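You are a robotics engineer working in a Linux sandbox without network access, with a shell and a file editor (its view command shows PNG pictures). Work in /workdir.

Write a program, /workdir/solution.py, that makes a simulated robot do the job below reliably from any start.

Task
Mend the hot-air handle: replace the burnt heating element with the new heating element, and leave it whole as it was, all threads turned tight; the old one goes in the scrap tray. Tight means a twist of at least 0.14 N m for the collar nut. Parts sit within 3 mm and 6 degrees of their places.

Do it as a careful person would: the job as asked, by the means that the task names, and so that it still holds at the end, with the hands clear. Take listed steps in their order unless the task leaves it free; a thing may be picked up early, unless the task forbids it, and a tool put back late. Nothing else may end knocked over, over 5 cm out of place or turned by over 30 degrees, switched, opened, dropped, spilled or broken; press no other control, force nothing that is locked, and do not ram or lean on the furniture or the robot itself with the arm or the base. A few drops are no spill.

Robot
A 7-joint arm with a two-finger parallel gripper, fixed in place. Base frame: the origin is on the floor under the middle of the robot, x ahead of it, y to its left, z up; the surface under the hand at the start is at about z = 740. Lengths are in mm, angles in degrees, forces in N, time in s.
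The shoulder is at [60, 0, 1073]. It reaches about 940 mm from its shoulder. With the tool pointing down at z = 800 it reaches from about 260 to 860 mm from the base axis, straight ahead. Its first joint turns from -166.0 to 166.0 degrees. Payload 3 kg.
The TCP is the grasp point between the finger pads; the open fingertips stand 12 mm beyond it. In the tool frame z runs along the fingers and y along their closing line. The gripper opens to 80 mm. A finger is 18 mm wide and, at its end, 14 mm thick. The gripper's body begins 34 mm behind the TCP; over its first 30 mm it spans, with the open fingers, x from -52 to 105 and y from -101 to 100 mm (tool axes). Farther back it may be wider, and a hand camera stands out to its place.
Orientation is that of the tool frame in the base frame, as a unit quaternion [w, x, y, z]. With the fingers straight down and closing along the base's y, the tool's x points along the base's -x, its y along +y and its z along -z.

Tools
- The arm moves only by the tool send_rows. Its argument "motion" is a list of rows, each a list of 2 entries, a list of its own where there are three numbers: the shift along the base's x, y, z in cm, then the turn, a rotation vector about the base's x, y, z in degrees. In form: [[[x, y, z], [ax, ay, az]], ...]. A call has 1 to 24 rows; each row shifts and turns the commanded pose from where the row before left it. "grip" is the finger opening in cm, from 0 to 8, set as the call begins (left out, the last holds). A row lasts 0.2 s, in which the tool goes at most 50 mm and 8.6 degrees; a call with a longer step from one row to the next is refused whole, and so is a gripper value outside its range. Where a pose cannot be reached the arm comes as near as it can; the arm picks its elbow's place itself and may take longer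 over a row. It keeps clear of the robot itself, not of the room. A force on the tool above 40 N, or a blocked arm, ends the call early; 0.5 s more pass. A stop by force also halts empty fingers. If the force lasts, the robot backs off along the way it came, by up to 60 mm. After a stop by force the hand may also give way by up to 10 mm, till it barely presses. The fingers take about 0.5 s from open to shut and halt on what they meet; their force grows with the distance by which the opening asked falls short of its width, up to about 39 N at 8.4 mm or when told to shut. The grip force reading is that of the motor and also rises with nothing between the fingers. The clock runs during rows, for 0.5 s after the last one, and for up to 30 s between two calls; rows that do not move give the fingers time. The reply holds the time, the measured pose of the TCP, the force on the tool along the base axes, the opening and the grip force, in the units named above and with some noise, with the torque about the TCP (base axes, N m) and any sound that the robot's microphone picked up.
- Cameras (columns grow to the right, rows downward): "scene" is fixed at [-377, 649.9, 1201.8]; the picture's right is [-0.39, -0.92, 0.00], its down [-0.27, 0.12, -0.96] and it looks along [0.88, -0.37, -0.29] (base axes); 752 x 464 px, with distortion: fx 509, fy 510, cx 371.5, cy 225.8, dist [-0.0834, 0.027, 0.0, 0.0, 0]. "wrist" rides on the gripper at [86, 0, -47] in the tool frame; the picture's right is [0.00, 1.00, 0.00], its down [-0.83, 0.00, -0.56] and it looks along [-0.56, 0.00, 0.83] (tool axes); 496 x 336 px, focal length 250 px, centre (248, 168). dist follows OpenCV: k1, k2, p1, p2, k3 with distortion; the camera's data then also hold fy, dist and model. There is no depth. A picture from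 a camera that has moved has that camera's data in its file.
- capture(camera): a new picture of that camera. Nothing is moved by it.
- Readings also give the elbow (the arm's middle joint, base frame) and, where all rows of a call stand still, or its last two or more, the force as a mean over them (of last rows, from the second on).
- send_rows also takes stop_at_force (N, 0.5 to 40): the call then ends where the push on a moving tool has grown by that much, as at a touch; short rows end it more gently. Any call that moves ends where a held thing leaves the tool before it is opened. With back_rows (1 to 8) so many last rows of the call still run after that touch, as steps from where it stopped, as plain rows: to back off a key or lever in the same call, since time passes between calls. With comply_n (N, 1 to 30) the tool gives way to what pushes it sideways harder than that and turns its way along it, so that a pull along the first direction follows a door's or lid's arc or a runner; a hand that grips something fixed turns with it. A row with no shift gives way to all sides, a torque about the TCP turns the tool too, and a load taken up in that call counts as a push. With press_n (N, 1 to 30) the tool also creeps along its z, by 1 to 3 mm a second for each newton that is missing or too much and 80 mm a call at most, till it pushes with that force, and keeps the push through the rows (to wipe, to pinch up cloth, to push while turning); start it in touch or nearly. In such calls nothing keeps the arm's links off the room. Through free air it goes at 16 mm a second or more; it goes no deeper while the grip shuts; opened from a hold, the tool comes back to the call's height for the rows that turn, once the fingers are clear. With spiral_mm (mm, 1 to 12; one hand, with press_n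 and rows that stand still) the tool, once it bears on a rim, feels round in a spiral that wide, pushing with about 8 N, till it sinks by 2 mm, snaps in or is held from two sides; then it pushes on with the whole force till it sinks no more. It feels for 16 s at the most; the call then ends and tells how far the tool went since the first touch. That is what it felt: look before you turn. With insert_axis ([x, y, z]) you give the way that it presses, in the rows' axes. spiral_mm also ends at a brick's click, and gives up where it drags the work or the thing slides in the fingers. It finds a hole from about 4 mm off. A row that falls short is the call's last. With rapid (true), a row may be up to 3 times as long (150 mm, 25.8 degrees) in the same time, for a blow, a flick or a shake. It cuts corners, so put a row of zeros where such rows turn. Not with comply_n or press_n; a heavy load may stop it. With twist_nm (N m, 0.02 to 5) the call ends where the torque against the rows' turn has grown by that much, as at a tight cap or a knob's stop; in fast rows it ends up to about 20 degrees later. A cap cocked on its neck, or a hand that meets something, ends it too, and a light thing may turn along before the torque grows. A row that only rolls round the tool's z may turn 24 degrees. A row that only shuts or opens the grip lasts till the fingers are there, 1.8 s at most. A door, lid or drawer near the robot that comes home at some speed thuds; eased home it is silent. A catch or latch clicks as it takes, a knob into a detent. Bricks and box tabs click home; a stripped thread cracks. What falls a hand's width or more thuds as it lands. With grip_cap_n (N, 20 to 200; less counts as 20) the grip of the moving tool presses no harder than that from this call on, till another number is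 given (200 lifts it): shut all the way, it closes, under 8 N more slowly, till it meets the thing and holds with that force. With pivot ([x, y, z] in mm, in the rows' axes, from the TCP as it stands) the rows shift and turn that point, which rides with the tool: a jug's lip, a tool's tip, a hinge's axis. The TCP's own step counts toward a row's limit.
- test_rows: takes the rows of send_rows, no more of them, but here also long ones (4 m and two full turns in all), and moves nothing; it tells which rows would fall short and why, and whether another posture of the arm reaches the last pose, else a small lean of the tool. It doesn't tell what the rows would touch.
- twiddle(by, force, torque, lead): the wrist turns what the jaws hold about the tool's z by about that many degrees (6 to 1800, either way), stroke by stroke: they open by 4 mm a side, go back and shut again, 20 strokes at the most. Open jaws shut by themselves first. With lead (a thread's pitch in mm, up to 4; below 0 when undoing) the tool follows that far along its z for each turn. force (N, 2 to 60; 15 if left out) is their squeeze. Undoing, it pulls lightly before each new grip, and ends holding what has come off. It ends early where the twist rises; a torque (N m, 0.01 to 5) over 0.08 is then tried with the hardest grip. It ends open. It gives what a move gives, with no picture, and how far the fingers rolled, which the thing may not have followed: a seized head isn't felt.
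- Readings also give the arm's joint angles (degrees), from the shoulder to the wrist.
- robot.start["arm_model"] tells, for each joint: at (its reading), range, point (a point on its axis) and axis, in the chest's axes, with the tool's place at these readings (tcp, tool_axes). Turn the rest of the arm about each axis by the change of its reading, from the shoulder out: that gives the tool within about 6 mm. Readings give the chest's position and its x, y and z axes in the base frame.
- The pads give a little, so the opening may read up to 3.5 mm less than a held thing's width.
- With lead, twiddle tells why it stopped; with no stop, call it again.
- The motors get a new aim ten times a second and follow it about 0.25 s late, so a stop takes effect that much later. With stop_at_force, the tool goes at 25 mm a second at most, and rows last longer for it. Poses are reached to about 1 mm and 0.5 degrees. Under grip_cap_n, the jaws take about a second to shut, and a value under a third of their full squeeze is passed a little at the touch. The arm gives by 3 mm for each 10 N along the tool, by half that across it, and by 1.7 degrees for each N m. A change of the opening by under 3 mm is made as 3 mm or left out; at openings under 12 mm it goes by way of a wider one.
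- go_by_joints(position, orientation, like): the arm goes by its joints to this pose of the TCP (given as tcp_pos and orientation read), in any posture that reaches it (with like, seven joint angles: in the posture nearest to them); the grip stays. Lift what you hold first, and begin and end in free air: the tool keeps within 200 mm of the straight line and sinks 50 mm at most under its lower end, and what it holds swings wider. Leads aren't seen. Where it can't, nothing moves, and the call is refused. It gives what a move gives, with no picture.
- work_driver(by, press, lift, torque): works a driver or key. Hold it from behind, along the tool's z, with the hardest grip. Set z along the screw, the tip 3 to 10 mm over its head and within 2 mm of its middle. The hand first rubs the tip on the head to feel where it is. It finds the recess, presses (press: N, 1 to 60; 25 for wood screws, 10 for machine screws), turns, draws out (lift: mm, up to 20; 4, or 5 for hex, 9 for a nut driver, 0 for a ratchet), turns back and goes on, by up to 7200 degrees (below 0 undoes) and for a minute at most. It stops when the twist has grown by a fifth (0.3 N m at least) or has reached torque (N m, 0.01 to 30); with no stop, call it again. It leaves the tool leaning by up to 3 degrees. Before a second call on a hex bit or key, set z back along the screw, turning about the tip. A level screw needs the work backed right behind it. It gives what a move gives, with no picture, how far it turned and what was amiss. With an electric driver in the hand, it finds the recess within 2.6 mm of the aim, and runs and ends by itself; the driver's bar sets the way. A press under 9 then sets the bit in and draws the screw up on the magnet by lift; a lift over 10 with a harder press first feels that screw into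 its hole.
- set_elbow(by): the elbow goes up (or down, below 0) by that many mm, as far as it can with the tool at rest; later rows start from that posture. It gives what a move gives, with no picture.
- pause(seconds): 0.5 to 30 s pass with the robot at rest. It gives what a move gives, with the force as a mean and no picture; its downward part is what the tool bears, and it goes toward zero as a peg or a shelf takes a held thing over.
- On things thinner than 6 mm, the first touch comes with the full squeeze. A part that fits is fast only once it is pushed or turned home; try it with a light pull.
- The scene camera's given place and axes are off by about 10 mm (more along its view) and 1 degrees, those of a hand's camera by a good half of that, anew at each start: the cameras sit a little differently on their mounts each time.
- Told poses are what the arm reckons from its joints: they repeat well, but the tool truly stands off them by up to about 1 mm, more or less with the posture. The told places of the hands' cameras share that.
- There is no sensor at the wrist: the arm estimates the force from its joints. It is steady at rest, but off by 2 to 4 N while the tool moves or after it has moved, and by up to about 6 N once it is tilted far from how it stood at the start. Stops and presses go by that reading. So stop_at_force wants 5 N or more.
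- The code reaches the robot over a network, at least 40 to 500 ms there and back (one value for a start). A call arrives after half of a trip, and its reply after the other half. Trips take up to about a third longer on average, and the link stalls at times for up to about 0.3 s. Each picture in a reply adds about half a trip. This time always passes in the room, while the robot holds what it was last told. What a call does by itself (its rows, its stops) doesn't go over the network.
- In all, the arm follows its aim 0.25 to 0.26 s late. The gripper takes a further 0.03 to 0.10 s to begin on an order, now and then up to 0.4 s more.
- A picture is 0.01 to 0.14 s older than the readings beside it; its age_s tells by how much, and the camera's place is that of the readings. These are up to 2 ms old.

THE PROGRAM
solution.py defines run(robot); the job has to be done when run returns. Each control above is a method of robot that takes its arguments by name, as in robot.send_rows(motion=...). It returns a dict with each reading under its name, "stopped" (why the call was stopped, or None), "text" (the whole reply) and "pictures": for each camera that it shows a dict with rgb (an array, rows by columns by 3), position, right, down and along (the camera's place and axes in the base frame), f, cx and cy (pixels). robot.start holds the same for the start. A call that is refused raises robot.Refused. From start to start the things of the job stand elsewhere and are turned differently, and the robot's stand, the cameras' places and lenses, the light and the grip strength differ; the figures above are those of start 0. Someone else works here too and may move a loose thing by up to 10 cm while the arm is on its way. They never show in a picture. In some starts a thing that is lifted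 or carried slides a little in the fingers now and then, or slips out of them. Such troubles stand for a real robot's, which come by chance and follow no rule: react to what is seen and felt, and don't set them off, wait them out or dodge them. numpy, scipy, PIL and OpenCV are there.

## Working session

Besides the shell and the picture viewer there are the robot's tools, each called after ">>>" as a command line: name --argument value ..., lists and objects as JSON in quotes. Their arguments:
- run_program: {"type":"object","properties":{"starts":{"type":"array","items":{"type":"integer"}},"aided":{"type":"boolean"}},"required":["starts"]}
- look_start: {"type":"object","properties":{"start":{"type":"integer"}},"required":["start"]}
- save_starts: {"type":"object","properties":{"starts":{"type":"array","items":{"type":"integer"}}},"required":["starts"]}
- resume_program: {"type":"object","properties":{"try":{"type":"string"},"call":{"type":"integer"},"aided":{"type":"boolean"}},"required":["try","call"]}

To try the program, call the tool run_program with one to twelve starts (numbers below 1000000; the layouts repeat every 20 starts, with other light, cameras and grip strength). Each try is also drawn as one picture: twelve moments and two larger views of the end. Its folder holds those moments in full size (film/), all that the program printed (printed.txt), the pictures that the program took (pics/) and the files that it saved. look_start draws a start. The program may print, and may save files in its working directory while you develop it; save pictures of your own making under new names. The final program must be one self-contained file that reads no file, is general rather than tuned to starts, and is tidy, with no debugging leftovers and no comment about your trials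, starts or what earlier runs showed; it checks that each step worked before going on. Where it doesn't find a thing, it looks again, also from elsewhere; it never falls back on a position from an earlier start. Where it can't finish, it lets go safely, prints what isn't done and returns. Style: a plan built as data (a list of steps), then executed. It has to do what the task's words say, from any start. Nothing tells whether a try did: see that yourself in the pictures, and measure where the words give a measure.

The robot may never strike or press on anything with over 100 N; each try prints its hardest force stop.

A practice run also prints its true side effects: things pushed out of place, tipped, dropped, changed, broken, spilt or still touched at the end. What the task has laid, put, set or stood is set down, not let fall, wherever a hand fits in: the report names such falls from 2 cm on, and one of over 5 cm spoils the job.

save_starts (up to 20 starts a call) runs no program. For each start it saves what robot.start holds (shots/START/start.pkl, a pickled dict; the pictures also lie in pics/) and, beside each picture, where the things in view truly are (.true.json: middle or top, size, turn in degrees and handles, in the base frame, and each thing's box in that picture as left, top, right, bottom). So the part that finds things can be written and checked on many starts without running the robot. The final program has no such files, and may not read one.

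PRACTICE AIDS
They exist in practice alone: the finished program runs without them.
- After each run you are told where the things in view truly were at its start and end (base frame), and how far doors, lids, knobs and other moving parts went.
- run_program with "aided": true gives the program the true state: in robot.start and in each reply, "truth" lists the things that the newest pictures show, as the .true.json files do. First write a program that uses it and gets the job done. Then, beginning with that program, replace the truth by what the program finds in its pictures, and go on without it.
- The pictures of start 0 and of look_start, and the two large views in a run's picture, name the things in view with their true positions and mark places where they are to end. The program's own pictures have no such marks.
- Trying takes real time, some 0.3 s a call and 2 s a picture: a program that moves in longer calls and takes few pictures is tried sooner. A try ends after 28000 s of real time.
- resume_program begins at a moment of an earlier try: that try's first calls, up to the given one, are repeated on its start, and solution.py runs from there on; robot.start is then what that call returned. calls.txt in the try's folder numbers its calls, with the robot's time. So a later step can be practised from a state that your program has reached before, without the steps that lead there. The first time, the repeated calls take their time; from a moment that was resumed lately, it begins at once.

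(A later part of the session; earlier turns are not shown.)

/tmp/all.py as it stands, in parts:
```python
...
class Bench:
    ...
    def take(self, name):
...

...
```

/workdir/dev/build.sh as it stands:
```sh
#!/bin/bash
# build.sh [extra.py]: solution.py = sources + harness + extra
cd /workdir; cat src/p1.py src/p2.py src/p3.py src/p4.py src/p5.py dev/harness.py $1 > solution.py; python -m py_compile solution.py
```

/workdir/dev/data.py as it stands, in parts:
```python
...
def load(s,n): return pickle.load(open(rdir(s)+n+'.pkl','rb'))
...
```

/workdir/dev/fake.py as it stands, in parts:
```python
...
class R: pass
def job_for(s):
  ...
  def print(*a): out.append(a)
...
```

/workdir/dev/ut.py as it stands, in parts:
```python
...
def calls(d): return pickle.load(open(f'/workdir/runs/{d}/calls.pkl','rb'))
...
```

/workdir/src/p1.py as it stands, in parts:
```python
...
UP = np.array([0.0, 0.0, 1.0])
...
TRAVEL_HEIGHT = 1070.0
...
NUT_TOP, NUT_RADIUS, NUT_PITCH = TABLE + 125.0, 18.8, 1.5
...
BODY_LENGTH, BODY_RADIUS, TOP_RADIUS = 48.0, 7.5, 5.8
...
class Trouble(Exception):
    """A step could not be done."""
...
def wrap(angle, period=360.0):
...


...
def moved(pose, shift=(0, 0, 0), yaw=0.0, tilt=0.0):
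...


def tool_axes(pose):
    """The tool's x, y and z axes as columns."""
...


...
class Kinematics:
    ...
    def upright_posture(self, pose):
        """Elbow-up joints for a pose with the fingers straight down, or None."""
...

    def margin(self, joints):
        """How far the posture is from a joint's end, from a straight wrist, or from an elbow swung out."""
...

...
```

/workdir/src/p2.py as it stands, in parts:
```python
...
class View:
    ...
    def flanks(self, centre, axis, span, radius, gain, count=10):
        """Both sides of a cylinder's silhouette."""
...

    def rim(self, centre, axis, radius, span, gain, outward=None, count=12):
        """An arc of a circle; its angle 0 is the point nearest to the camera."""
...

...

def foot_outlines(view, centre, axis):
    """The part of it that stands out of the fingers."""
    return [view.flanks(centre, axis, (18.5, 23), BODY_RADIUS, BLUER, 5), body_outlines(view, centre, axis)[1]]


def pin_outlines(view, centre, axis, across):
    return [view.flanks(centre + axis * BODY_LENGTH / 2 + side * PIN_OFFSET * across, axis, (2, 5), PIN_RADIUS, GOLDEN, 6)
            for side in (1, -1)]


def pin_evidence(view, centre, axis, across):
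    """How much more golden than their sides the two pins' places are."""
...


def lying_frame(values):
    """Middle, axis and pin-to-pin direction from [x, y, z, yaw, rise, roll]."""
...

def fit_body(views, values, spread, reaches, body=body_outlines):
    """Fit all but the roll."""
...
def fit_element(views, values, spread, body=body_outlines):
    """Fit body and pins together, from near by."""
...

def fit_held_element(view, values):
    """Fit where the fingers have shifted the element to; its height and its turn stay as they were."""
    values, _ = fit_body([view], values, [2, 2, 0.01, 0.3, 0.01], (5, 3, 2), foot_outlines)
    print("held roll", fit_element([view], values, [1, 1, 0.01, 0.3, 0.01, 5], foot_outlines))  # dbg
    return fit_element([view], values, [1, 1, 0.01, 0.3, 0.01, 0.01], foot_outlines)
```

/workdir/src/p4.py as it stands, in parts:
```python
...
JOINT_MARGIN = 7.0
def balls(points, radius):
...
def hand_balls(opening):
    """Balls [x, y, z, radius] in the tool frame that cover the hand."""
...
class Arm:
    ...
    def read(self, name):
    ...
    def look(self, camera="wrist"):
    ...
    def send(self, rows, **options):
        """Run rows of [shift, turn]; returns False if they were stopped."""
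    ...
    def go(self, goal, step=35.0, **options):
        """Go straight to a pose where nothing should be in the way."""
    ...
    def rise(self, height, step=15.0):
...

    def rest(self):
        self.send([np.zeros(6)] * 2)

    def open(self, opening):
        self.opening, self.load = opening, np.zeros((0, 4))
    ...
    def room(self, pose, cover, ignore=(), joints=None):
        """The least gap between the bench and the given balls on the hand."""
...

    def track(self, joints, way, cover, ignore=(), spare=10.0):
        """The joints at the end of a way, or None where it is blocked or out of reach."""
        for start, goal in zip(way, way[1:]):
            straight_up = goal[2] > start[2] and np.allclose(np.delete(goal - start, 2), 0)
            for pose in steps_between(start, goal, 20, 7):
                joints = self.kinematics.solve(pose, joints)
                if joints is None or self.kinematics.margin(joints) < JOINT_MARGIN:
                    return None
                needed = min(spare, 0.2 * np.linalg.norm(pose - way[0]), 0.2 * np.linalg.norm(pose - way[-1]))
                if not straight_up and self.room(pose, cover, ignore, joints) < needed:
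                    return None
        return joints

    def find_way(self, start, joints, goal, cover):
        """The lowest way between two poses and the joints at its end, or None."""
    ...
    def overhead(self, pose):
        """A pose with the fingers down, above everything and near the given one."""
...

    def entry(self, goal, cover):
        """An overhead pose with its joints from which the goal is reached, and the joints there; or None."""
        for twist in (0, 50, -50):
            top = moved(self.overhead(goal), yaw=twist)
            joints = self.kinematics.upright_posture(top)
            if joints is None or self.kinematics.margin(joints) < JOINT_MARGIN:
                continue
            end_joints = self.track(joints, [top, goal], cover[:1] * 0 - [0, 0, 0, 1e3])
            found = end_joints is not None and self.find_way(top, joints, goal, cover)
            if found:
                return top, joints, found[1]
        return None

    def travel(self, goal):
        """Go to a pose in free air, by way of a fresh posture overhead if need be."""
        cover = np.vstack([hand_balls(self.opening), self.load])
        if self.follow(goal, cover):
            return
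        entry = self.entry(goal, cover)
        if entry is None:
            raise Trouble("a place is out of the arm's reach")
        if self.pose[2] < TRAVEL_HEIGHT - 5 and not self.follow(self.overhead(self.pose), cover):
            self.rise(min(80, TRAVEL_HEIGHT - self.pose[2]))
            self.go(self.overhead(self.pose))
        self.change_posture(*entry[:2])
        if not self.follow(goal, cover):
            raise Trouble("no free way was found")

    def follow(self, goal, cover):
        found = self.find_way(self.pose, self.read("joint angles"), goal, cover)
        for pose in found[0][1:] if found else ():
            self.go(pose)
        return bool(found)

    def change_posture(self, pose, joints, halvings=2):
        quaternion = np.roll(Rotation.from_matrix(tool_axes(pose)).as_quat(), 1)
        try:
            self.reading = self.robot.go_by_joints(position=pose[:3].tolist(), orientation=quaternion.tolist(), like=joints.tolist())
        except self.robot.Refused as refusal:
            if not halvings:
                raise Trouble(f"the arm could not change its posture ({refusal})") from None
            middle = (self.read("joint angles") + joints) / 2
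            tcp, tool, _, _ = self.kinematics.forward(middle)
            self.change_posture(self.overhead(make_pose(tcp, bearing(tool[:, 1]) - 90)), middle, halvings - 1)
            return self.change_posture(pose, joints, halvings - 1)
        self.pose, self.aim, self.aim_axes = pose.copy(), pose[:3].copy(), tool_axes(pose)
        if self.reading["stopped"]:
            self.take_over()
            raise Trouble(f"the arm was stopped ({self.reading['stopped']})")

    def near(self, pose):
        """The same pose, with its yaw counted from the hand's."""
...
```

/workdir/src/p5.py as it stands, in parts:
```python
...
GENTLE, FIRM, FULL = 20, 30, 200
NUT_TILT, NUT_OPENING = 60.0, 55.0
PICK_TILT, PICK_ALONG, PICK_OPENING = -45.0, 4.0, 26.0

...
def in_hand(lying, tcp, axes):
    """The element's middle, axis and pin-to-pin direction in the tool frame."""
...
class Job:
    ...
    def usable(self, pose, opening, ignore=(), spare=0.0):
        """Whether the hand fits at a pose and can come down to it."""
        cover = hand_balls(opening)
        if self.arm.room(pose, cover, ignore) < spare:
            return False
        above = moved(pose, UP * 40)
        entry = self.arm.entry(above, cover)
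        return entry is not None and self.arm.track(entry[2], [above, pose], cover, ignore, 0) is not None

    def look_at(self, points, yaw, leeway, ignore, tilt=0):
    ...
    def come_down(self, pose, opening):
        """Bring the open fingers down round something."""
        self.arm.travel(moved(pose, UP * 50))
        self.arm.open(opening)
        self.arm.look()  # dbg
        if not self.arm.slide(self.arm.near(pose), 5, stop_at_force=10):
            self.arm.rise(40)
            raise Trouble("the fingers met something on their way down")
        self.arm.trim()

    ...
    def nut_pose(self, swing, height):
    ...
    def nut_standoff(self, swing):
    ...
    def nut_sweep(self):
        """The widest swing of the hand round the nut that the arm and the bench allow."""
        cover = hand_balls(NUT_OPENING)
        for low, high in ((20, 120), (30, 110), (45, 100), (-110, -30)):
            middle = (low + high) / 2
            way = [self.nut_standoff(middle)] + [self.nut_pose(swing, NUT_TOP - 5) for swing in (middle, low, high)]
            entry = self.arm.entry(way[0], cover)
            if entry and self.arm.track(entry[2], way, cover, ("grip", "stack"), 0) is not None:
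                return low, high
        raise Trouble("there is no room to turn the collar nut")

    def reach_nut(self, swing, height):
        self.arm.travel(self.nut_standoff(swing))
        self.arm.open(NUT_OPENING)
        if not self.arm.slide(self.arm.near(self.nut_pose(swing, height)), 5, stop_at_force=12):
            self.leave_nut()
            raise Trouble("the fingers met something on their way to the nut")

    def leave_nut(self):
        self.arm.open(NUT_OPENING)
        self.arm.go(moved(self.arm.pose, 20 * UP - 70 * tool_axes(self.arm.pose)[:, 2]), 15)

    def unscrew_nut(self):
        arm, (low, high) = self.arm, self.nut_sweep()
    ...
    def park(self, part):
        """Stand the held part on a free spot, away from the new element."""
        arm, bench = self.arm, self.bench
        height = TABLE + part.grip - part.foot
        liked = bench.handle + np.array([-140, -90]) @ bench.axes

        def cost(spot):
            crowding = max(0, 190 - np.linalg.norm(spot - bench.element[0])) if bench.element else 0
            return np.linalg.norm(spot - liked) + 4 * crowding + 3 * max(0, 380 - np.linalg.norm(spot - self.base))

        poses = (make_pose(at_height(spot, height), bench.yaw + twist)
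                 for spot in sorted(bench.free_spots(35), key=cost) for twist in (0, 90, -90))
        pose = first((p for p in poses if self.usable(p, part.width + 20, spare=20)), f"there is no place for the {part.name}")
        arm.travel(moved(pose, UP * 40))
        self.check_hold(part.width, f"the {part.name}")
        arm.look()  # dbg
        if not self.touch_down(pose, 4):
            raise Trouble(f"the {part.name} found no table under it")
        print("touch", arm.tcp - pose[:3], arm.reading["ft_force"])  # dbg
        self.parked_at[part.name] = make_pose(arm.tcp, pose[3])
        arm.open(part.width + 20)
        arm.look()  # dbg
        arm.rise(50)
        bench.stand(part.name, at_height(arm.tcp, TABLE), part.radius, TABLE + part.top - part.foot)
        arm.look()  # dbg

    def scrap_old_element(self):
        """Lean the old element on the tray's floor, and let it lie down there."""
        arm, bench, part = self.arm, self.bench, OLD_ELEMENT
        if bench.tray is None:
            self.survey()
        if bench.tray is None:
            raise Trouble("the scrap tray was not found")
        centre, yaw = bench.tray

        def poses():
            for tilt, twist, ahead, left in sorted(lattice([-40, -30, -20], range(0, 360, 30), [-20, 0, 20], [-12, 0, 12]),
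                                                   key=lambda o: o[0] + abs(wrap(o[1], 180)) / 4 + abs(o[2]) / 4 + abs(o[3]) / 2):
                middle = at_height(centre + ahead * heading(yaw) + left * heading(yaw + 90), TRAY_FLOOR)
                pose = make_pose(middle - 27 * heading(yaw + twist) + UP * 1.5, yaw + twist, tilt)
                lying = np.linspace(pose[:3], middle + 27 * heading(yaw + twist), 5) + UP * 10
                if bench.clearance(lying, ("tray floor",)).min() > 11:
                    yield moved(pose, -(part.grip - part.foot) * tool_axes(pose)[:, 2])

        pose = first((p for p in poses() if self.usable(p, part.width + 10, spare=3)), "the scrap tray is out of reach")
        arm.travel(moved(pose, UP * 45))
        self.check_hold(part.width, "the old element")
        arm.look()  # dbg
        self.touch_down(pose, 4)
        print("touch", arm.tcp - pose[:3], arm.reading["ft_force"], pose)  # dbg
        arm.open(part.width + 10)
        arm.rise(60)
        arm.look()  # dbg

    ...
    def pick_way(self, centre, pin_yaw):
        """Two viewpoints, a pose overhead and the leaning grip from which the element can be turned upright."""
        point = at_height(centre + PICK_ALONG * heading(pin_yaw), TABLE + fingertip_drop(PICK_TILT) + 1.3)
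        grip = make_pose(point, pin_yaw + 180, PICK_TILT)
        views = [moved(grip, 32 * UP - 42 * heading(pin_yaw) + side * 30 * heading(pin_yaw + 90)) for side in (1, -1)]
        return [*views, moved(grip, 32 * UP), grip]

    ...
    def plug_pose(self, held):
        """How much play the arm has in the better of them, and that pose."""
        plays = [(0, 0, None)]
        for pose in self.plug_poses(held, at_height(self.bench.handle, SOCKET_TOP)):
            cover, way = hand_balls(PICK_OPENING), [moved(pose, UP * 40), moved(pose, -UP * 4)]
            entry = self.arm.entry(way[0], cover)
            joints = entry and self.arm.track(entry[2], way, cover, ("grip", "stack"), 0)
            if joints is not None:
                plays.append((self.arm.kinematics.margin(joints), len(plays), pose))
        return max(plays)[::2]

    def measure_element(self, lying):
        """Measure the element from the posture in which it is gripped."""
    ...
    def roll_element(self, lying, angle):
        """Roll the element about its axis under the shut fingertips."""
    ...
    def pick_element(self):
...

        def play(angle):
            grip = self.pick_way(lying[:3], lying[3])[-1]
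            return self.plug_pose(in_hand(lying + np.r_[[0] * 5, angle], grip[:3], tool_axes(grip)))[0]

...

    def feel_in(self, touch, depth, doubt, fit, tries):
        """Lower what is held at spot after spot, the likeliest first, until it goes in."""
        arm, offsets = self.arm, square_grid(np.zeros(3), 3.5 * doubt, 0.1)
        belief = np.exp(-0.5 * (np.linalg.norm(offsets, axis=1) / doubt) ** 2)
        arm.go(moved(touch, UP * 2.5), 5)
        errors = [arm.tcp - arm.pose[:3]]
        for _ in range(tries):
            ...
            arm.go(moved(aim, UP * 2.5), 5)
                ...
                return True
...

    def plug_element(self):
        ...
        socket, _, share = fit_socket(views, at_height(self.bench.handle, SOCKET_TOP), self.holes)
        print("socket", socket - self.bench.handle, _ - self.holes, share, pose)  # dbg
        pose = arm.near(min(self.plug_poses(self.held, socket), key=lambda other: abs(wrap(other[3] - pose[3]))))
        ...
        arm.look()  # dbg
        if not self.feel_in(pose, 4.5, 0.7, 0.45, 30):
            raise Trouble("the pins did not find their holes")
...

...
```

View /workdir/dev/m0.png

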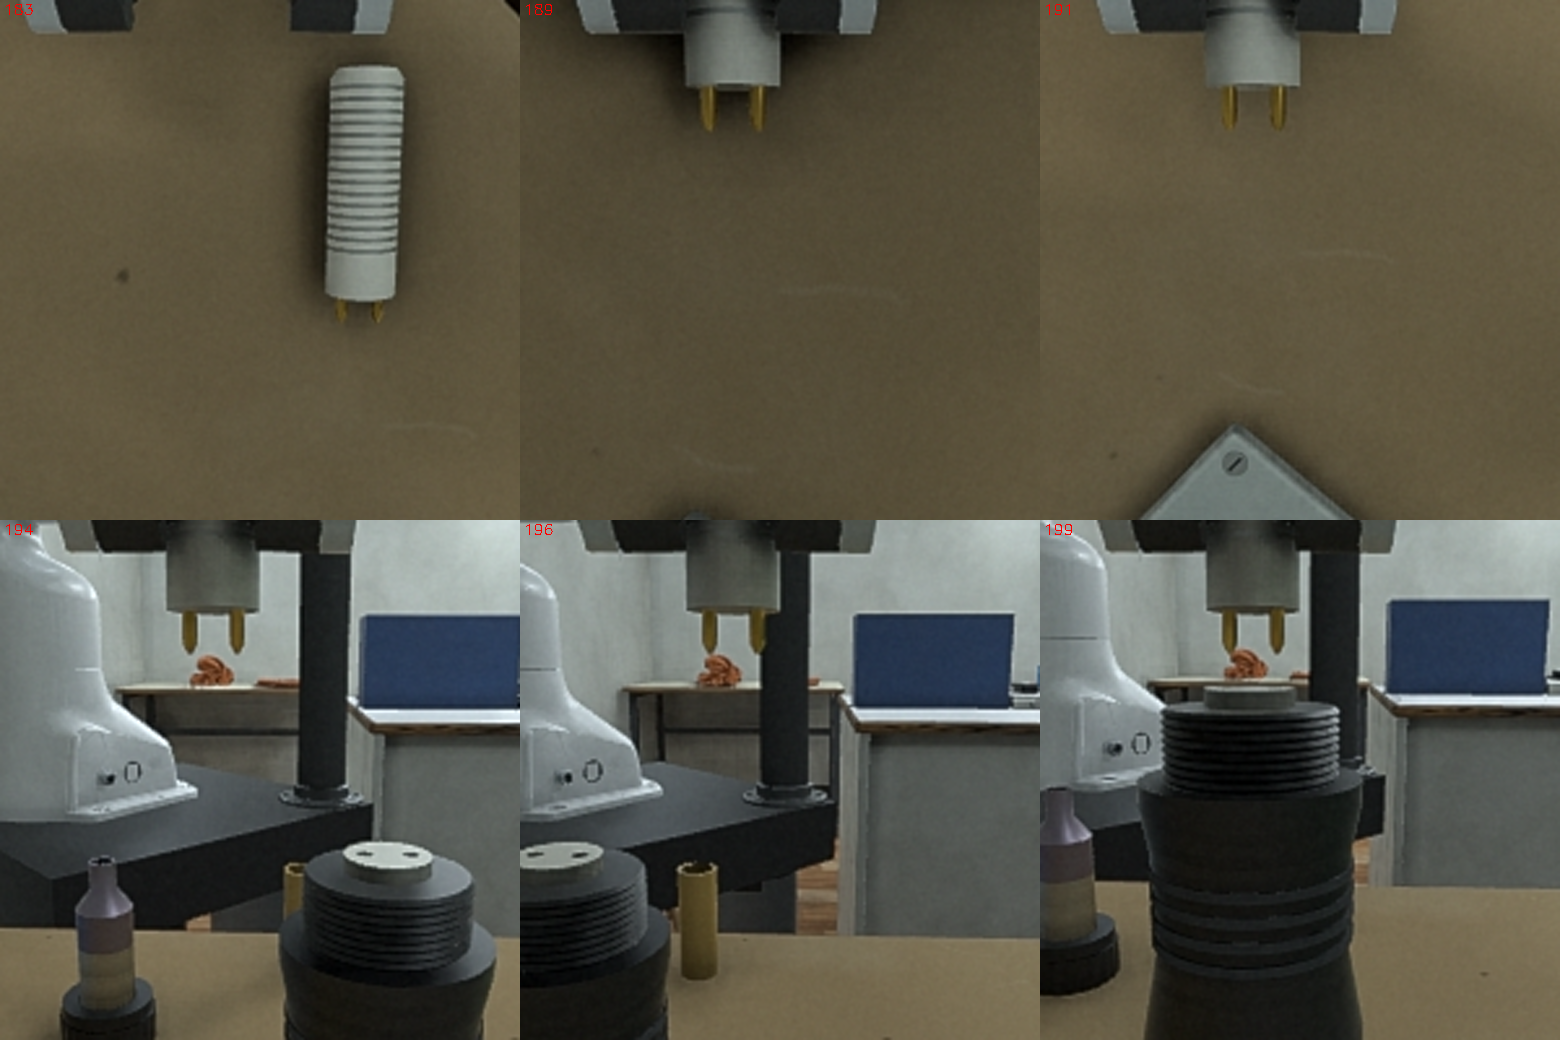

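```bash
cd /workdir; python - <<'E'
import re
def sub(f,a,b):
    s=open(f).read(); assert s.count(a)==1,(f,a,s.count(a)); open(f,'w').write(s.replace(a,b))
# --- arm
s=open('src/p4.py').read()
a=s.index('    def entry(self'); b=s.index('    def change_posture')
s=s[:a]+'''    def entry(self, goal, cover):
        """An overhead pose with its joints from which the goal is reached, and the joints there; or None."""
        for twist in (0, 50, -50):
            top = moved(self.overhead(goal), yaw=twist)
            joints = self.kinematics.upright_posture(top)
            if joints is None or self.kinematics.margin(joints) < JOINT_MARGIN:
                continue
            found = self.track(joints, [top, goal]) is not None and self.find_way(top, joints, goal, cover)
            if found:
                return top, joints, found[1]
        return None

    def reaches(self, way, cover, ignore=()):
        """The joints at the end of a way that is entered from overhead, or None."""
        entry = self.entry(way[0], cover)
        return None if entry is None else self.track(entry[2], way, cover, ignore, 0)

    def travel(self, goal):
        """Go to a pose in free air; by way of a fresh posture overhead if the direct way ends in a poor one."""
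        cover = np.vstack([hand_balls(self.opening), self.load])
        entry = self.entry(goal, cover)
        if self.follow(goal, cover, entry and entry[2]):
            return
        if entry is None:
            raise Trouble("a place is out of the arm's reach")
        if self.pose[2] < TRAVEL_HEIGHT - 5 and not self.follow(self.overhead(self.pose), cover):
            self.rise(min(80, TRAVEL_HEIGHT - self.pose[2]))
            self.go(self.overhead(self.pose))
        self.change_posture(*entry[:2])
        if not self.follow(goal, cover):
            raise Trouble("no free way was found")

    def follow(self, goal, cover, liked=None):
        found = self.find_way(self.pose, self.read("joint angles"), goal, cover)
        if found is None or liked is not None and np.abs(found[1] - liked).max() > 35:
            return False
        for pose in found[0][1:]:
            self.go(pose)
        return True

'''+s[b:]
s=s.replace("def track(self, joints, way, cover, ignore=(), spare=10.0):","def track(self, joints, way, cover=None, ignore=(), spare=10.0):")
s=s.replace("if not straight_up and self.room(","if cover is not None and not straight_up and self.room(")
s=s.replace('''    def rest(self):
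        self.send([np.zeros(6)] * 2)

''','')
open('src/p4.py','w').write(s)

# --- pictures
s=open('src/p2.py').read()
a=s.index('def foot_outlines'); b=s.index('def pin_outlines')
s=s[:a]+'''def foot_outlines(view, centre, axis):
    """The part of it that stands out of the fingers, against any background."""
    return [view.flanks(centre, axis, (18.5, 23), BODY_RADIUS, None, 5),
            view.rim(centre + axis * BODY_LENGTH / 2, axis, BODY_RADIUS, (-60, 60), None, axis, 8)]


'''+s[b:]
a=s.index('def fit_held_element')
s=s[:a]+'''def fit_held_element(views, values):
    """Fit where the element has shifted and rolled to between the fingers."""
    values, _ = fit_body(views, values, [2, 2, 0.01, 0.3, 0.01], (5, 3, 2), foot_outlines)
    values[5] = max(values[5] + np.arange(-16, 17, 2),
                    key=lambda roll: sum(pin_evidence(view, *lying_frame(np.r_[values[:5], roll])) for view in views))
    return fit_element(views, values, [1, 1, 0.01, 0.3, 0.01, 8], foot_outlines)


'''
open('src/p2.py','w').write(s)

# --- job
f='src/p5.py'
sub(f,'''PICK_TILT, PICK_ALONG''','''HOVER = 40.0
PICK_TILT, PICK_ALONG''')
sub(f,'''        if self.arm.room(pose, cover, ignore) < spare:
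            return False
        above = moved(pose, UP * 40)
        entry = self.arm.entry(above, cover)
        return entry is not None and self.arm.track(entry[2], [above, pose], cover, ignore, 0) is not None
''','''        return (self.arm.room(pose, cover, ignore) >= spare
                and self.arm.reaches([moved(pose, UP * HOVER), pose], cover, ignore) is not None)
''')
sub(f,'''        self.arm.travel(moved(pose, UP * 50))
        self.arm.open(opening)
''','''        if opening < self.arm.opening:
            self.arm.open(opening)
        self.arm.travel(moved(pose, UP * HOVER))
        self.arm.open(opening)
''')
sub(f,'''        for low, high in ((20, 120), (30, 110), (45, 100), (-110, -30)):
            middle = (low + high) / 2
            way = [self.nut_standoff(middle)] + [self.nut_pose(swing, NUT_TOP - 5) for swing in (middle, low, high)]
            entry = self.arm.entry(way[0], cover)
            if entry and self.arm.track(entry[2], way, cover, ("grip", "stack"), 0) is not None:
                return low, high
''','''        for low, high in ((35, 135), (40, 120), (45, 105), (55, 100), (-110, -45)):
            way = [self.nut_standoff((low + high) / 2), self.nut_pose((low + high) / 2, NUT_TOP - 5)]
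            ends = (self.arm.reaches(way + [self.nut_pose(swing, NUT_TOP - 5)], cover, ("grip", "stack")) for swing in (low, high))
            if all(joints is not None and self.arm.kinematics.margin(joints) > 20 for joints in ends):
                return low, high
''')
sub(f,'''            self.leave_nut()
            raise Trouble("the fingers met something on their way to the nut")

    def leave_nut(self):
        self.arm.open(NUT_OPENING)
        self.arm.go(moved(self.arm.pose, 20 * UP - 70 * tool_axes(self.arm.pose)[:, 2]), 15)
''','''            raise Trouble("the fingers met something on their way to the nut")

    def leave_nut(self, swing):
        self.arm.open(NUT_OPENING)
        self.arm.go(self.arm.near(self.nut_pose(swing, self.arm.pose[2])))
        self.arm.go(self.arm.near(self.nut_standoff(swing)), 15)
''')
s=open(f).read()
s=s.replace("self.leave_nut()","self.leave_nut((low + high) / 2)")
s=s.replace("arm.travel(moved(pose, UP * 45))","arm.travel(moved(pose, UP * HOVER))").replace("arm.travel(moved(pose, UP * 40))","arm.travel(moved(pose, UP * HOVER))")
open(f,'w').write(s)
sub(f,'''        entry = self.arm.entry(way[0], cover)
        return entry is not None and self.arm.track(entry[2], way, cover, ("element",), 0) is not None
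''','''        return self.arm.reaches(way, cover, ("element",)) is not None
''')
sub(f,"moved(grip, 32 * UP), grip]","moved(grip, HOVER * UP), grip]")
sub(f,'''            cover, way = hand_balls(PICK_OPENING), [moved(pose, UP * 40), moved(pose, -UP * 4)]
            entry = self.arm.entry(way[0], cover)
            joints = entry and self.arm.track(entry[2], way, cover, ("grip", "stack"), 0)
''','''            joints = self.arm.reaches([moved(pose, UP * HOVER), moved(pose, -UP * 4)], hand_balls(PICK_OPENING), ("grip", "stack"))
''')
s=open(f).read()
a=s.index('        def play(angle):'); b=s.index('    def feel_in')
s=s[:a]+'''        def play(roll, doubt):
            grip = self.pick_way(lying[:3], lying[3])[-1]
            return min(self.plug_pose(in_hand(np.r_[lying[:5], roll + k * doubt], grip[:3], tool_axes(grip)))[0] for k in (-1, 1))

        for _ in range(4):
            lying = self.measure_element(lying)
            roll = wrap(lying[5], 180)
            print("play", play(roll, 6))  # dbg
            if 36 < abs(roll) < 62 and play(roll, 6) > 14:
                break
            goal = max((48, -48), key=lambda goal: min(play(goal, 10), 22) - abs(wrap(goal - roll, 180)) / 100)
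            lying = self.roll_element(lying, wrap(goal - roll, 180))
        else:
            raise Trouble("the new element does not roll as it should")
        self.picked_at = self.pick_way(lying[:3], lying[3])[-1]
        self.come_down(self.picked_at, PICK_OPENING)
        self.grip(2 * BODY_RADIUS, FULL, "the new element")
        view = arm.look()
        lying, share = fit_held_element([view], lying)
        self.as_picked = lying, view, arm.tcp, arm.axes
        self.held = in_hand(lying, arm.tcp, arm.axes)
        print("held", lying, share, *self.held)  # dbg
        self.bench.take("element")
        arm.rise(40, 8)
        arm.look()  # dbg
        arm.load = balls(self.held[0] + np.outer([-24, 0, 24], self.held[1]), 10)

    def measure_held(self, views):
        """Measure the held element anew, as if the hand still stood where it picked it up."""
        lying, first_view, tcp, axes = self.as_picked
        for view in views:
            view.place, view.axes = first_view.place, first_view.axes
        lying, share = fit_held_element(views, lying)
        print("held again", lying, share)  # dbg
        if share > 0.6:
            self.held = in_hand(lying, tcp, axes)

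'''+s[b:]
open(f,'w').write(s)
sub(f,'''        print("socket", socket''','''        self.measure_held(views)
        print("socket", socket''')
sub(f,"self.feel_in(pose, 4.5, 0.7, 0.45, 30)","self.feel_in(pose, 4.5, 0.7, 0.45, 16)")
E
cat > dev/rp.py <<'E'
REPLAY=None
E
bash dev/build.sh; cd dev; cat > h2.py <<'E'
from fake import *
for s in range(20):
    j=job_for(s); print(s,j.nut_sweep(),end='; ')
E
python h2.py
```

```text
0 (35, 135); 1 (35, 135); 2 (35, 135); 3 (35, 135); 4 (45, 105); 5 (35, 135); 6 (35, 135); 7 (40, 120); 8 (35, 135); 9 (35, 135); 10 (35, 135); 11 (35, 135); 12 (35, 135); 13 (45, 105); 14 (35, 135); 15 (35, 135); 16 (35, 135); 17 (45, 105); 18 (35, 135); 19 (35, 135); 
```

>>> run_program --starts '[20,21,22,23,24,27]' --aided true

```text
start 20: the program ran to its end; ended at 385 s after 220 calls; force stops 0; side effects: ha element is still touched; picture: runs/025_start20/film.png
truly, at the start (base frame, mm): steel barrel middle [327.0, 426.0, 896.0], turned -45.0 degrees; new heating element middle [224.0, 421.0, 747.0], turned 5.0 degrees; collar nut middle [327.0, 426.0, 856.0], turned -45.0 degrees
truly, at the end (base frame, mm): mica sleeve middle [184.0, 610.0, 767.0], turned -45.0 degrees; steel barrel middle [30.0, 453.0, 778.0], turned -45.0 degrees; new heating element middle [155.0, 400.0, 1042.0], turned 56.0 degrees; collar nut middle [30.0, 452.0, 749.0], turned -25.0 degrees; burnt heating element middle [448.0, 402.0, 752.0], turned -48.0 degrees; scrap top [454.0, 408.0, 744.0], turned -48.0 degrees; parts mat middle [365.0, 554.0, 752.0], turned -39.0 degrees; washer middle [346.0, 181.0, 752.0], turned -45.0 degrees; scrap tray middle [454.0, 408.0, 754.0], turned -48.0 degrees; washer middle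 [376.0, 151.0, 752.0], turned -45.0 degrees
Stopped: the hand did not get where it was sent (None). Not done: set its pins in the socket; press it home; put the sleeve back; put the barrel back; screw the collar nut tight.

start 21: the program ran to its end; ended at 497 s after 253 calls; force stops 0; side effects: none; picture: runs/025_start21/film.png
truly, at the start (base frame, mm): steel barrel middle [256.0, 496.0, 896.0], turned -45.0 degrees; new heating element middle [206.0, 676.0, 747.0], turned -149.0 degrees; collar nut middle [256.0, 496.0, 856.0], turned -45.0 degrees; scrap top [370.0, 464.0, 744.0], turned -41.0 degrees
truly, at the end (base frame, mm): mica sleeve middle [256.0, 496.0, 885.0], turned -45.0 degrees; steel barrel middle [143.0, 454.0, 778.0], turned -45.0 degrees; new heating element middle [256.0, 496.0, 882.0], turned -46.0 degrees; collar nut middle [143.0, 454.0, 749.0], turned -29.0 degrees; burnt heating element middle [369.0, 467.0, 752.0], turned -43.0 degrees; scrap top [370.0, 464.0, 744.0], turned -41.0 degrees; scrap tray middle [370.0, 464.0, 754.0], turned -41.0 degrees; parts mat middle [172.0, 586.0, 752.0], turned -57.0 degrees; leaflet middle [469.0, 652.0, 873.0], turned -43.0 degrees; washer middle [276.0, 252.0, 752.0], turned -45.0 degrees; open smartphone middle [441.0, 328.0, 754.0], turned -45.0 degrees; parts mat middle [415.0, 302.0, 745.0], turned -45.0 degrees; new screen middle [378.0, 265.0, 752.0], turned -45.0 degrees; red silicone pad middle [504.0, 391.0, 753.0], turned -45.0 degrees; washer middle [305.0, 222.0, 752.0], turned -45.0 degrees; washer middle [335.0, 192.0, 752.0], turned -45.0 degrees
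Stopped: a place is out of the arm's reach. Not done: put the barrel back; screw the collar nut tight.

start 22: the program ran to its end; ended at 462 s after 255 calls; force stops 0; side effects: none; picture: runs/025_start22/film.png
truly, at the start (base frame, mm): steel barrel middle [256.0, 567.0, 896.0], turned -45.0 degrees; new heating element middle [314.0, 636.0, 747.0], turned 89.0 degrees; collar nut middle [256.0, 567.0, 856.0], turned -45.0 degrees; scrap top [382.0, 548.0, 744.0], turned -47.0 degrees
truly, at the end (base frame, mm): mica sleeve middle [255.0, 567.0, 885.0], turned -45.0 degrees; steel barrel middle [242.0, 426.0, 778.0], turned -45.0 degrees; new heating element middle [256.0, 567.0, 882.0], turned -46.0 degrees; collar nut middle [242.0, 425.0, 749.0], turned -24.0 degrees; burnt heating element middle [375.0, 543.0, 752.0], turned -47.0 degrees; scrap top [381.0, 548.0, 744.0], turned -47.0 degrees; scrap tray middle [381.0, 548.0, 754.0], turned -47.0 degrees; parts mat middle [297.0, 752.0, 752.0], turned -72.0 degrees; washer middle [276.0, 323.0, 752.0], turned -45.0 degrees; open smartphone middle [441.0, 399.0, 754.0], turned -45.0 degrees; parts mat middle [415.0, 373.0, 745.0], turned -45.0 degrees; new screen middle [378.0, 336.0, 752.0], turned -45.0 degrees; red silicone pad middle [504.0, 462.0, 753.0], turned -45.0 degrees; leaflet middle [514.0, 764.0, 873.0], turned -44.0 degrees
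Stopped: a place is out of the arm's reach. Not done: put the barrel back; screw the collar nut tight.

start 23: the program ran to its end; ended at 446 s after 259 calls; force stops 0; side effects: none; picture: runs/025_start23/film.png
truly, at the start (base frame, mm): steel barrel middle [256.0, 496.0, 896.0], turned -45.0 degrees; new heating element middle [277.0, 635.0, 747.0], turned 138.0 degrees; collar nut middle [256.0, 496.0, 856.0], turned -45.0 degrees; scrap top [368.0, 467.0, 744.0], turned -36.0 degrees
truly, at the end (base frame, mm): mica sleeve middle [255.0, 497.0, 885.0], turned -45.0 degrees; steel barrel middle [143.0, 454.0, 778.0], turned -45.0 degrees; new heating element middle [256.0, 496.0, 882.0], turned -45.0 degrees; collar nut middle [143.0, 454.0, 749.0], turned -27.0 degrees; burnt heating element middle [365.0, 465.0, 752.0], turned -36.0 degrees; scrap top [368.0, 467.0, 744.0], turned -36.0 degrees; scrap tray middle [368.0, 467.0, 754.0], turned -36.0 degrees; parts mat middle [191.0, 597.0, 752.0], turned -32.0 degrees; leaflet middle [486.0, 667.0, 873.0], turned -42.0 degrees; washer middle [276.0, 252.0, 752.0], turned -45.0 degrees; open smartphone middle [441.0, 328.0, 754.0], turned -45.0 degrees; parts mat middle [415.0, 302.0, 745.0], turned -45.0 degrees; new screen middle [378.0, 265.0, 752.0], turned -45.0 degrees; red silicone pad middle [504.0, 391.0, 753.0], turned -45.0 degrees; washer middle [305.0, 222.0, 752.0], turned -45.0 degrees; washer middle [335.0, 192.0, 752.0], turned -45.0 degrees
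Stopped: a place is out of the arm's reach. Not done: put the barrel back; screw the collar nut tight.

start 24: the program ran to its end; ended at 458 s after 299 calls; force stops 0; side effects: none; picture: runs/025_start24/film.png
truly, at the start (base frame, mm): steel barrel middle [326.0, 638.0, 896.0], turned -45.0 degrees; new heating element middle [280.0, 733.0, 748.0], turned 39.0 degrees; collar nut middle [326.0, 638.0, 856.0], turned -45.0 degrees; scrap top [437.0, 608.0, 744.0], turned -47.0 degrees
truly, at the end (base frame, mm): mica sleeve middle [253.0, 611.0, 768.0], turned -35.0 degrees; steel barrel middle [284.0, 469.0, 778.0], turned -45.0 degrees; new heating element middle [326.0, 638.0, 882.0], turned 135.0 degrees; collar nut middle [284.0, 468.0, 749.0], turned 7.0 degrees; burnt heating element middle [435.0, 613.0, 752.0], turned -168.0 degrees; scrap top [437.0, 608.0, 744.0], turned -47.0 degrees; scrap tray middle [437.0, 608.0, 754.0], turned -47.0 degrees; parts mat middle [321.0, 767.0, 752.0], turned -47.0 degrees; leaflet middle [553.0, 796.0, 873.0], turned -44.0 degrees; open smartphone middle [512.0, 470.0, 754.0], turned -45.0 degrees; new screen middle [449.0, 407.0, 752.0], turned -45.0 degrees; parts mat middle [486.0, 444.0, 745.0], turned -45.0 degrees; red silicone pad middle [575.0, 533.0, 753.0], turned -45.0 degrees
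Stopped: the hand did not get where it was sent (stopped in row 5: the held thing left the tool; the commanded pose is now the measured one). Not done: put the sleeve back; put the barrel back; screw the collar nut tight.

start 27: the program ran to its end; ended at 441 s after 289 calls; force stops 0; side effects: none; picture: runs/025_start27/film.png
truly, at the start (base frame, mm): steel barrel middle [682.0, 220.0, 896.0], turned -90.0 degrees; new heating element middle [742.0, 266.0, 748.0], turned -154.0 degrees; collar nut middle [682.0, 220.0, 856.0], turned -90.0 degrees; scrap top [733.0, 121.0, 744.0], turned -96.0 degrees
truly, at the end (base frame, mm): mica sleeve middle [682.0, 220.0, 885.0], turned -90.0 degrees; steel barrel middle [531.0, 130.0, 778.0], turned -90.0 degrees; new heating element middle [682.0, 220.0, 882.0], turned -90.0 degrees; collar nut middle [531.0, 130.0, 749.0], turned -44.0 degrees; burnt heating element middle [729.0, 125.0, 752.0], turned -127.0 degrees; scrap top [733.0, 121.0, 744.0], turned -96.0 degrees; scrap tray middle [733.0, 121.0, 754.0], turned -96.0 degrees; parts mat middle [778.0, 327.0, 752.0], turned -102.0 degrees; leaflet middle [957.0, 175.0, 873.0], turned -92.0 degrees; washer middle [523.0, 33.0, 752.0], turned -90.0 degrees; open smartphone middle [694.0, -30.0, 754.0], turned -90.0 degrees; parts mat middle [657.0, -30.0, 745.0], turned -90.0 degrees; new screen middle [605.0, -30.0, 752.0], turned -90.0 degrees; red silicone pad middle [783.0, -30.0, 753.0], turned -90.0 degrees; washer middle [523.0, -9.0, 752.0], turned -90.0 degrees
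Stopped: a place is out of the arm's reach. Not done: put the barrel back; screw the collar nut tight.
```

```bash
cd /workdir/runs; for s in 20 21 22 23 24 27; do echo == $s; grep '##' 025_start$s/log.txt | sed -n '/holes/,$p' | grep -vE 'lying|grip|Stopped' | cut -c1-150; done; tail -n 5 025_start20/log.txt | cut -c1-200; tail -n 12 025_start24/log.txt | cut -c1-260
```

```text
== 20
## holes 89.5599276750878 0.875
## stereo [155.1 382.  747.2 106.4   0.2 -10. ] 1.0
## play 38.50989958550804
## roll touch [ 0.2 -0.2  0.2]
## stereo [153.9 382.  747.4 106.4   0.4 -18.5] 0.9926470588235294
## play 40.87692570585958
## roll touch [-0.3  0.4 -0.1]
## stereo [149.8 380.7 746.6 106.4   0.3 -50.8] 0.9558823529411765
## play 40.07662461842593
## held [150.2 381.2 746.6 106.5   0.3 -54.4] 0.9523809523809523 [-9.3  0.   4.2] [0.7 0.  0.7] [-0.6 -0.6  0.6]
== 21
## holes 90.06016854174773 0.9
## stereo [ 72.2 638.  746.8  -1.1  -0.4   7.5] 0.8970588235294118
## play 34.99517025632133
## roll touch [-0.   0.3  1.1]
## stereo [ 72.2 645.8 746.6  -1.1  -0.1 -48.9] 0.8382352941176471
## play 41.18721603094978
## held [ 72.2 645.7 746.6  -1.   -0.1 -50.7] 1.0 [-9.3  0.   4.1] [0.7 0.  0.7] [-0.5 -0.6  0.5]
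## held again [ 73.  645.5 746.6  -0.3  -0.1 -48.2] 0.8214285714285714
## socket [ -1.   -0.2 121.6] 0.4006641134407687 0.7375 [264.9 496.7 888.4 174.5  44.8]
## miss [-0.6  0.8 -1.3] [-0. -0.  0.] [-0.4  0.   0. ]
## in [ 0.1 -0.4 -4.6]
## top [ 0.5 -0.2  2. ]
## pressed ['', '', '', '', '', '', '', '', '', 'snap'] [ 0.6 -0.3  0.8]
## in [ 0.4 -0.4 -7.7]
## seated [ 0.3 -0.2 -0.4] ['', '', '', '']
== 22
## holes 89.85397275032506 0.9
## stereo [ 71.5 538.2 748.1  -1.2   0.1   2. ] 0.9411764705882353
## play 34.9258070406532
## roll touch [ 0.1  0.2 -0.3]
## stereo [ 71.6 544.9 748.   -1.1  -0.1 -48.8] 0.8014705882352942
## play 39.5661018824815
## held [ 71.6 544.6 748.   -1.4  -0.1 -53.1] 0.8571428571428571 [-8.2  0.1  2.5] [0.7 0.  0.7] [-0.6 -0.6  0.6]
## held again [ 72.8 544.3 748.   -1.4  -0.1 -50.9] 0.5952380952380952
## socket [ -0.3   0.2 121.3] 0.5904133114482875 0.75 [262.7 565.8 888.1 172.   44.7]
## in [ 0.2  0.2 -4.3]
## top [0.5 0.3 1.5]
## pressed ['', '', '', '', '', '', '', '', '', 'snap'] [0.4 0.2 0.2]
## in [-0.6  0.1 -7.7]
## seated [-0.7  0.  -0.9] ['', '', '', '']
== 23
## holes 90.07229614530812 1.0
## stereo [ 14.6 581.  746.4 214.4  -0.1   0.3] 0.9705882352941176
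## play 39.30925780418417
## roll touch [0.1 0.8 0.7]
## stereo [ 18.2 575.4 746.5 214.3  -0.2 -50.2] 0.9558823529411765
## play 41.14907123543048
## held [ 17.3 574.9 746.5 214.2  -0.2 -52.9] 0.8571428571428571 [-8.8  0.2  4.7] [0.7 0.  0.7] [-0.6 -0.6  0.6]
## held again [ 17.4 574.8 746.5 214.1  -0.2 -52.1] 0.8095238095238095
## socket [ -0.8  -0.2 121.1] -0.2298880926534821 0.775 [265.3 495.5 889.1 172.3  44.8]
## in [-0.2 -0.4 -3.9]
## top [ 0.8 -0.5  1.4]
## pressed ['', '', '', '', '', '', '', '', 'snap'] [ 0.6 -1.   0.1]
## in [ 0.2 -0.4 -8.2]
## seated [-0.1  0.2 -0.2] ['', '', '', '']
== 24
## holes 89.40983414835463 1.0
## stereo [143.  637.5 746.5 -37.2  -0.1 -76.2] 0.9338235294117647
## play 32.701519610327665
## roll touch [-0.4  0.2  0.9]
## stereo [141.1 634.8 746.5 -37.1  -0.2 -48.4] 0.9558823529411765
## play 30.868583649765867
## held [140.2 633.9 746.5 -37.1  -0.2 -51.9] 0.9761904761904762 [-9.6  0.6  3.8] [0.7 0.  0.7] [-0.6 -0.6  0.6]
## held again [140.8 633.7 746.5 -37.2  -0.2 -52.6] 0.9761904761904762
## socket [ -1.1   0.3 121.1] -0.4264667613328186 0.7625 [335.7 637.5 887.9 172.7  44.6]
## in [-0.  -0.4 -4. ]
## top [0.4 0.1 1.5]
## pressed ['', '', '', '', '', '', '', '', '', '', 'snap'] [0.3 0.  0.3]
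== 27
## holes 89.61528555192885 1.0
## stereo [512.6 452.1 747.7 135.1   0.    7.8] 1.0
## play 0
## roll touch [-0.  -0.5  0.2]
## stereo [505.5 445.1 747.5 135.1   0.1 -70.3] 0.9338235294117647
## play 35.21204087292194
## roll touch [-1.1  0.2  0.4]
## stereo [506.7 446.2 747.5 135.1  -0.1 -57.3] 0.9485294117647058
## play 35.61937743889691
## held [506.8 446.5 747.5 135.   -0.1 -62.2] 0.9523809523809523 [-8.6  0.2  4.1] [0.7 0.  0.7] [-0.6 -0.5  0.6]
## held again [506.6 446.6 747.5 134.9  -0.1 -62.4] 0.9642857142857143
## socket [  0.1   0.3 121.5] 0.6244139945435307 0.75 [686.7 212.2 888.8 117.5  45. ]
## in [-0.2 -0.  -4.5]
## top [ 0.4 -0.4  2. ]
## pressed ['', '', '', '', '', '', '', '', '', 'snap'] [ 0.2 -0.3  0.8]
## in [ 0.1  0.5 -8. ]
## seated [0.4 0.5 0. ] ['', '', '', '']
217 t379.3 slide<go<rise<pick_element {} p[148.6, 384.0, 796.4] F[-1.8, -0.2, -1.1] Tz-0.43 w13.9 q[ 99  14 -25 155 135  39  17]  
218 PIC look<pick_element [('steel barrel', [30.0, 453.0, 778.0], -45.0, 0), ('new heating ', [149.0, 384.0, 788.0], 15.0, 91), ('collar nut', [30.0, 452.0, 749.0], -25.0, 0)]
219 t381.9 slide<go<rise<travel<plug_element {} p[149.0, 384.2, 876.5] F[-1.2, 0.9, 0.2] Tz-0.33 w13.9 q[ 98  -4 -23 159 125  25  27]  
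220 t384.6 slide<go<travel<plug_element {} p[153.8, 406.0, 1047.4] F[-0.3, 2.0, 0.5] Tz0.02 w13.9 q[ 16 -41  54 144  40  64 118]  
## Stopped: the hand did not get where it was sent (None). Not done: set its pins in the socket; press it home; put the sleeve back; put the barrel back; screw the collar nut tight.
289 PIC look<press_element [('steel barrel', [284.0, 469.0, 778.0], -45.0, 0), ('new heating ', [326.0, 638.0, 882.0], 135.0, 0), ('collar nut', [284.0, 468.0, 749.0], 7.0, 0), ('burnt heatin', [435.0, 613.0, 752.0], -168.0, 90)]
290 t446.8 slide<go<travel<come_down<put_back {} p[170.8, 580.1, 816.5] F[1.1, -2.2, 0.4] Tz-0.05 w0.0 q[ 87  30  -8 118   7  32  28]  
291 t448.0 open<come_down<put_back {'grip': 3.8} p[170.9, 580.1, 816.6] F[1.0, -2.1, 0.4] Tz-0.05 w38.0 q[ 87  30  -8 118   7  32  28]  
292 PIC look<come_down<put_back [('mica sleeve', [171.0, 581.0, 767.0], -45.0, 0), ('steel barrel', [284.0, 469.0, 778.0], -45.0, 0), ('new heating ', [326.0, 638.0, 882.0], 135.0, 0), ('collar nut', [284.0, 468.0, 749.0], 7.0, 0), ('burnt heatin', [435.0, 613
293 t450.6 slide<come_down<put_back {'stop_at_force': 10} p[171.2, 580.4, 776.9] F[1.0, -0.3, 1.2] Tz0.07 w38.0 q[ 86  35  -6 116   8  28  28]  
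294 t451.6 trim<come_down<put_back {} p[171.1, 580.4, 777.0] F[1.1, -0.7, 0.7] Tz-0.02 w38.0 q[ 86  35  -7 116   8  28  28]  
295 PIC look<put_back [('mica sleeve', [171.0, 581.0, 767.0], -45.0, 0), ('steel barrel', [284.0, 469.0, 778.0], -45.0, 0), ('new heating ', [326.0, 638.0, 882.0], 135.0, 0), ('collar nut', [284.0, 468.0, 749.0], 7.0, 0)]
296 t453.3 close<grip<put_back {'grip': 0, 'grip_cap_n': 20} p[171.2, 580.4, 777.0] F[1.1, -0.8, 0.6] Tz-0.02 w18.2 q[ 86  35  -7 116   8  28  28]  
297 t455.1 slide<go<rise<put_back {} p[171.0, 580.2, 816.6] F[2.9, -2.2, 0.1] Tz-0.03 w18.2 q[ 87  30  -7 118   7  32  29]  
298 t456.6 slide<go<travel<put_back {} p[171.4, 580.5, 907.1] F[0.2, -1.9, 0.2] Tz0.01 w18.2 q[ 87  19  -8 118   4  42  31]  
299 t458.1 slide<go<travel<put_back {} p[289.3, 624.3, 951.7] F[-0.1, -2.2, 0.6] Tz-0.09 w0.8 q[ 79  27 -11  98   6  54  20] stopped in row 5: the held thing left the tool; the commanded pose is now the measured one thud
## Stopped: the hand did not get where it was sent (stopped in row 5: the held thing left the tool; the commanded pose is now the measured one). Not done: put the sleeve back; put the barrel back; screw the collar nut tight.
```

```bash
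cd /workdir; python - <<'E'
import pickle
c=pickle.load(open('/workdir/runs/025_start20/calls.pkl','rb'))
print(c[220][2]['text'][:500]); print(c[216][2]['joint angles'] if 'joint angles' in c[216][2] else c[215][2]['joint angles'])
c=pickle.load(open('/workdir/runs/025_start24/calls.pkl','rb'))
print(c[299][2]['text'][:700]); print(c[299][1])
E
```

```text
t: 384.6
tcp_pos: [153.8, 406.0, 1047.4]
orientation: [-0.035, 0.598, 0.8, 0.024]
ft_force: [-0.3, 2.0, 0.5]
ft_torque: [-0.25, 0.01, 0.02]
gripper_width: 13.9
grasp_force: 35.8
joint angles: [16.5, -41.1, 54.8, 144.9, 40.6, 64.2, 118.9]
elbow: [-124.0, 16.0, 1342.1]
out of reach, approached as far as the arm can: row 7 (row 7: the arm would meet the robot's body; short by 22.0 mm and 5.0 degrees)
joints allow a turn about the tool's z of: [0.0, -360.0]
chest position: [-0.1, -0.1, 1073.0]
chest
[99.2, 23.6, -24.8, 153.3, 139.4, 46.4, 15.2]
t: 458.1
tcp_pos: [289.3, 624.3, 951.7]
orientation: [-0.003, -0.383, 0.924, -0.001]
ft_force: [-0.1, -2.2, 0.6]
ft_torque: [0.13, -0.1, -0.09]
gripper_width: 0.8
grasp_force: 0.1
joint angles: [79.7, 27.7, -11.4, 98.3, 6.7, 54.9, 20.8]
elbow: [114.9, 212.0, 1315.0]
joints allow a turn about the tool's z of: [120.0, -260.0]
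chest position: [-0.1, 0.0, 1073.2]
chest axes: [[1.0, 0.0, 0.0001], [0.0, 1.0, -0.0001], [-0.0001, 0.0001, 1.0]]
heard: thud
stopped in row 5: the held thing left the tool; the commanded pose is now the measured one
{'motion': [[[2.58, 0.96, 0.99], [0.0, -0.0, -0.0]], [[2.59, 0.95, 0.9800000000000001], [0.0, -0.0, -0.0]], [[2.58, 0.96, 0.99], [0.0, -0.0, -0.0]], [[2.59, 0.95, 0.99], [0.0, -0.0, -0.0]], [[2.58, 0.96, 0.9800000000000001], [0.0, -0.0, -0.0]], [[2.59, 0.95, 0.99], [0.0, -0.0, -0.0]], [[-0.0, 0.0, 0.0], [0.0, -0.0, -0.0]]]}
```

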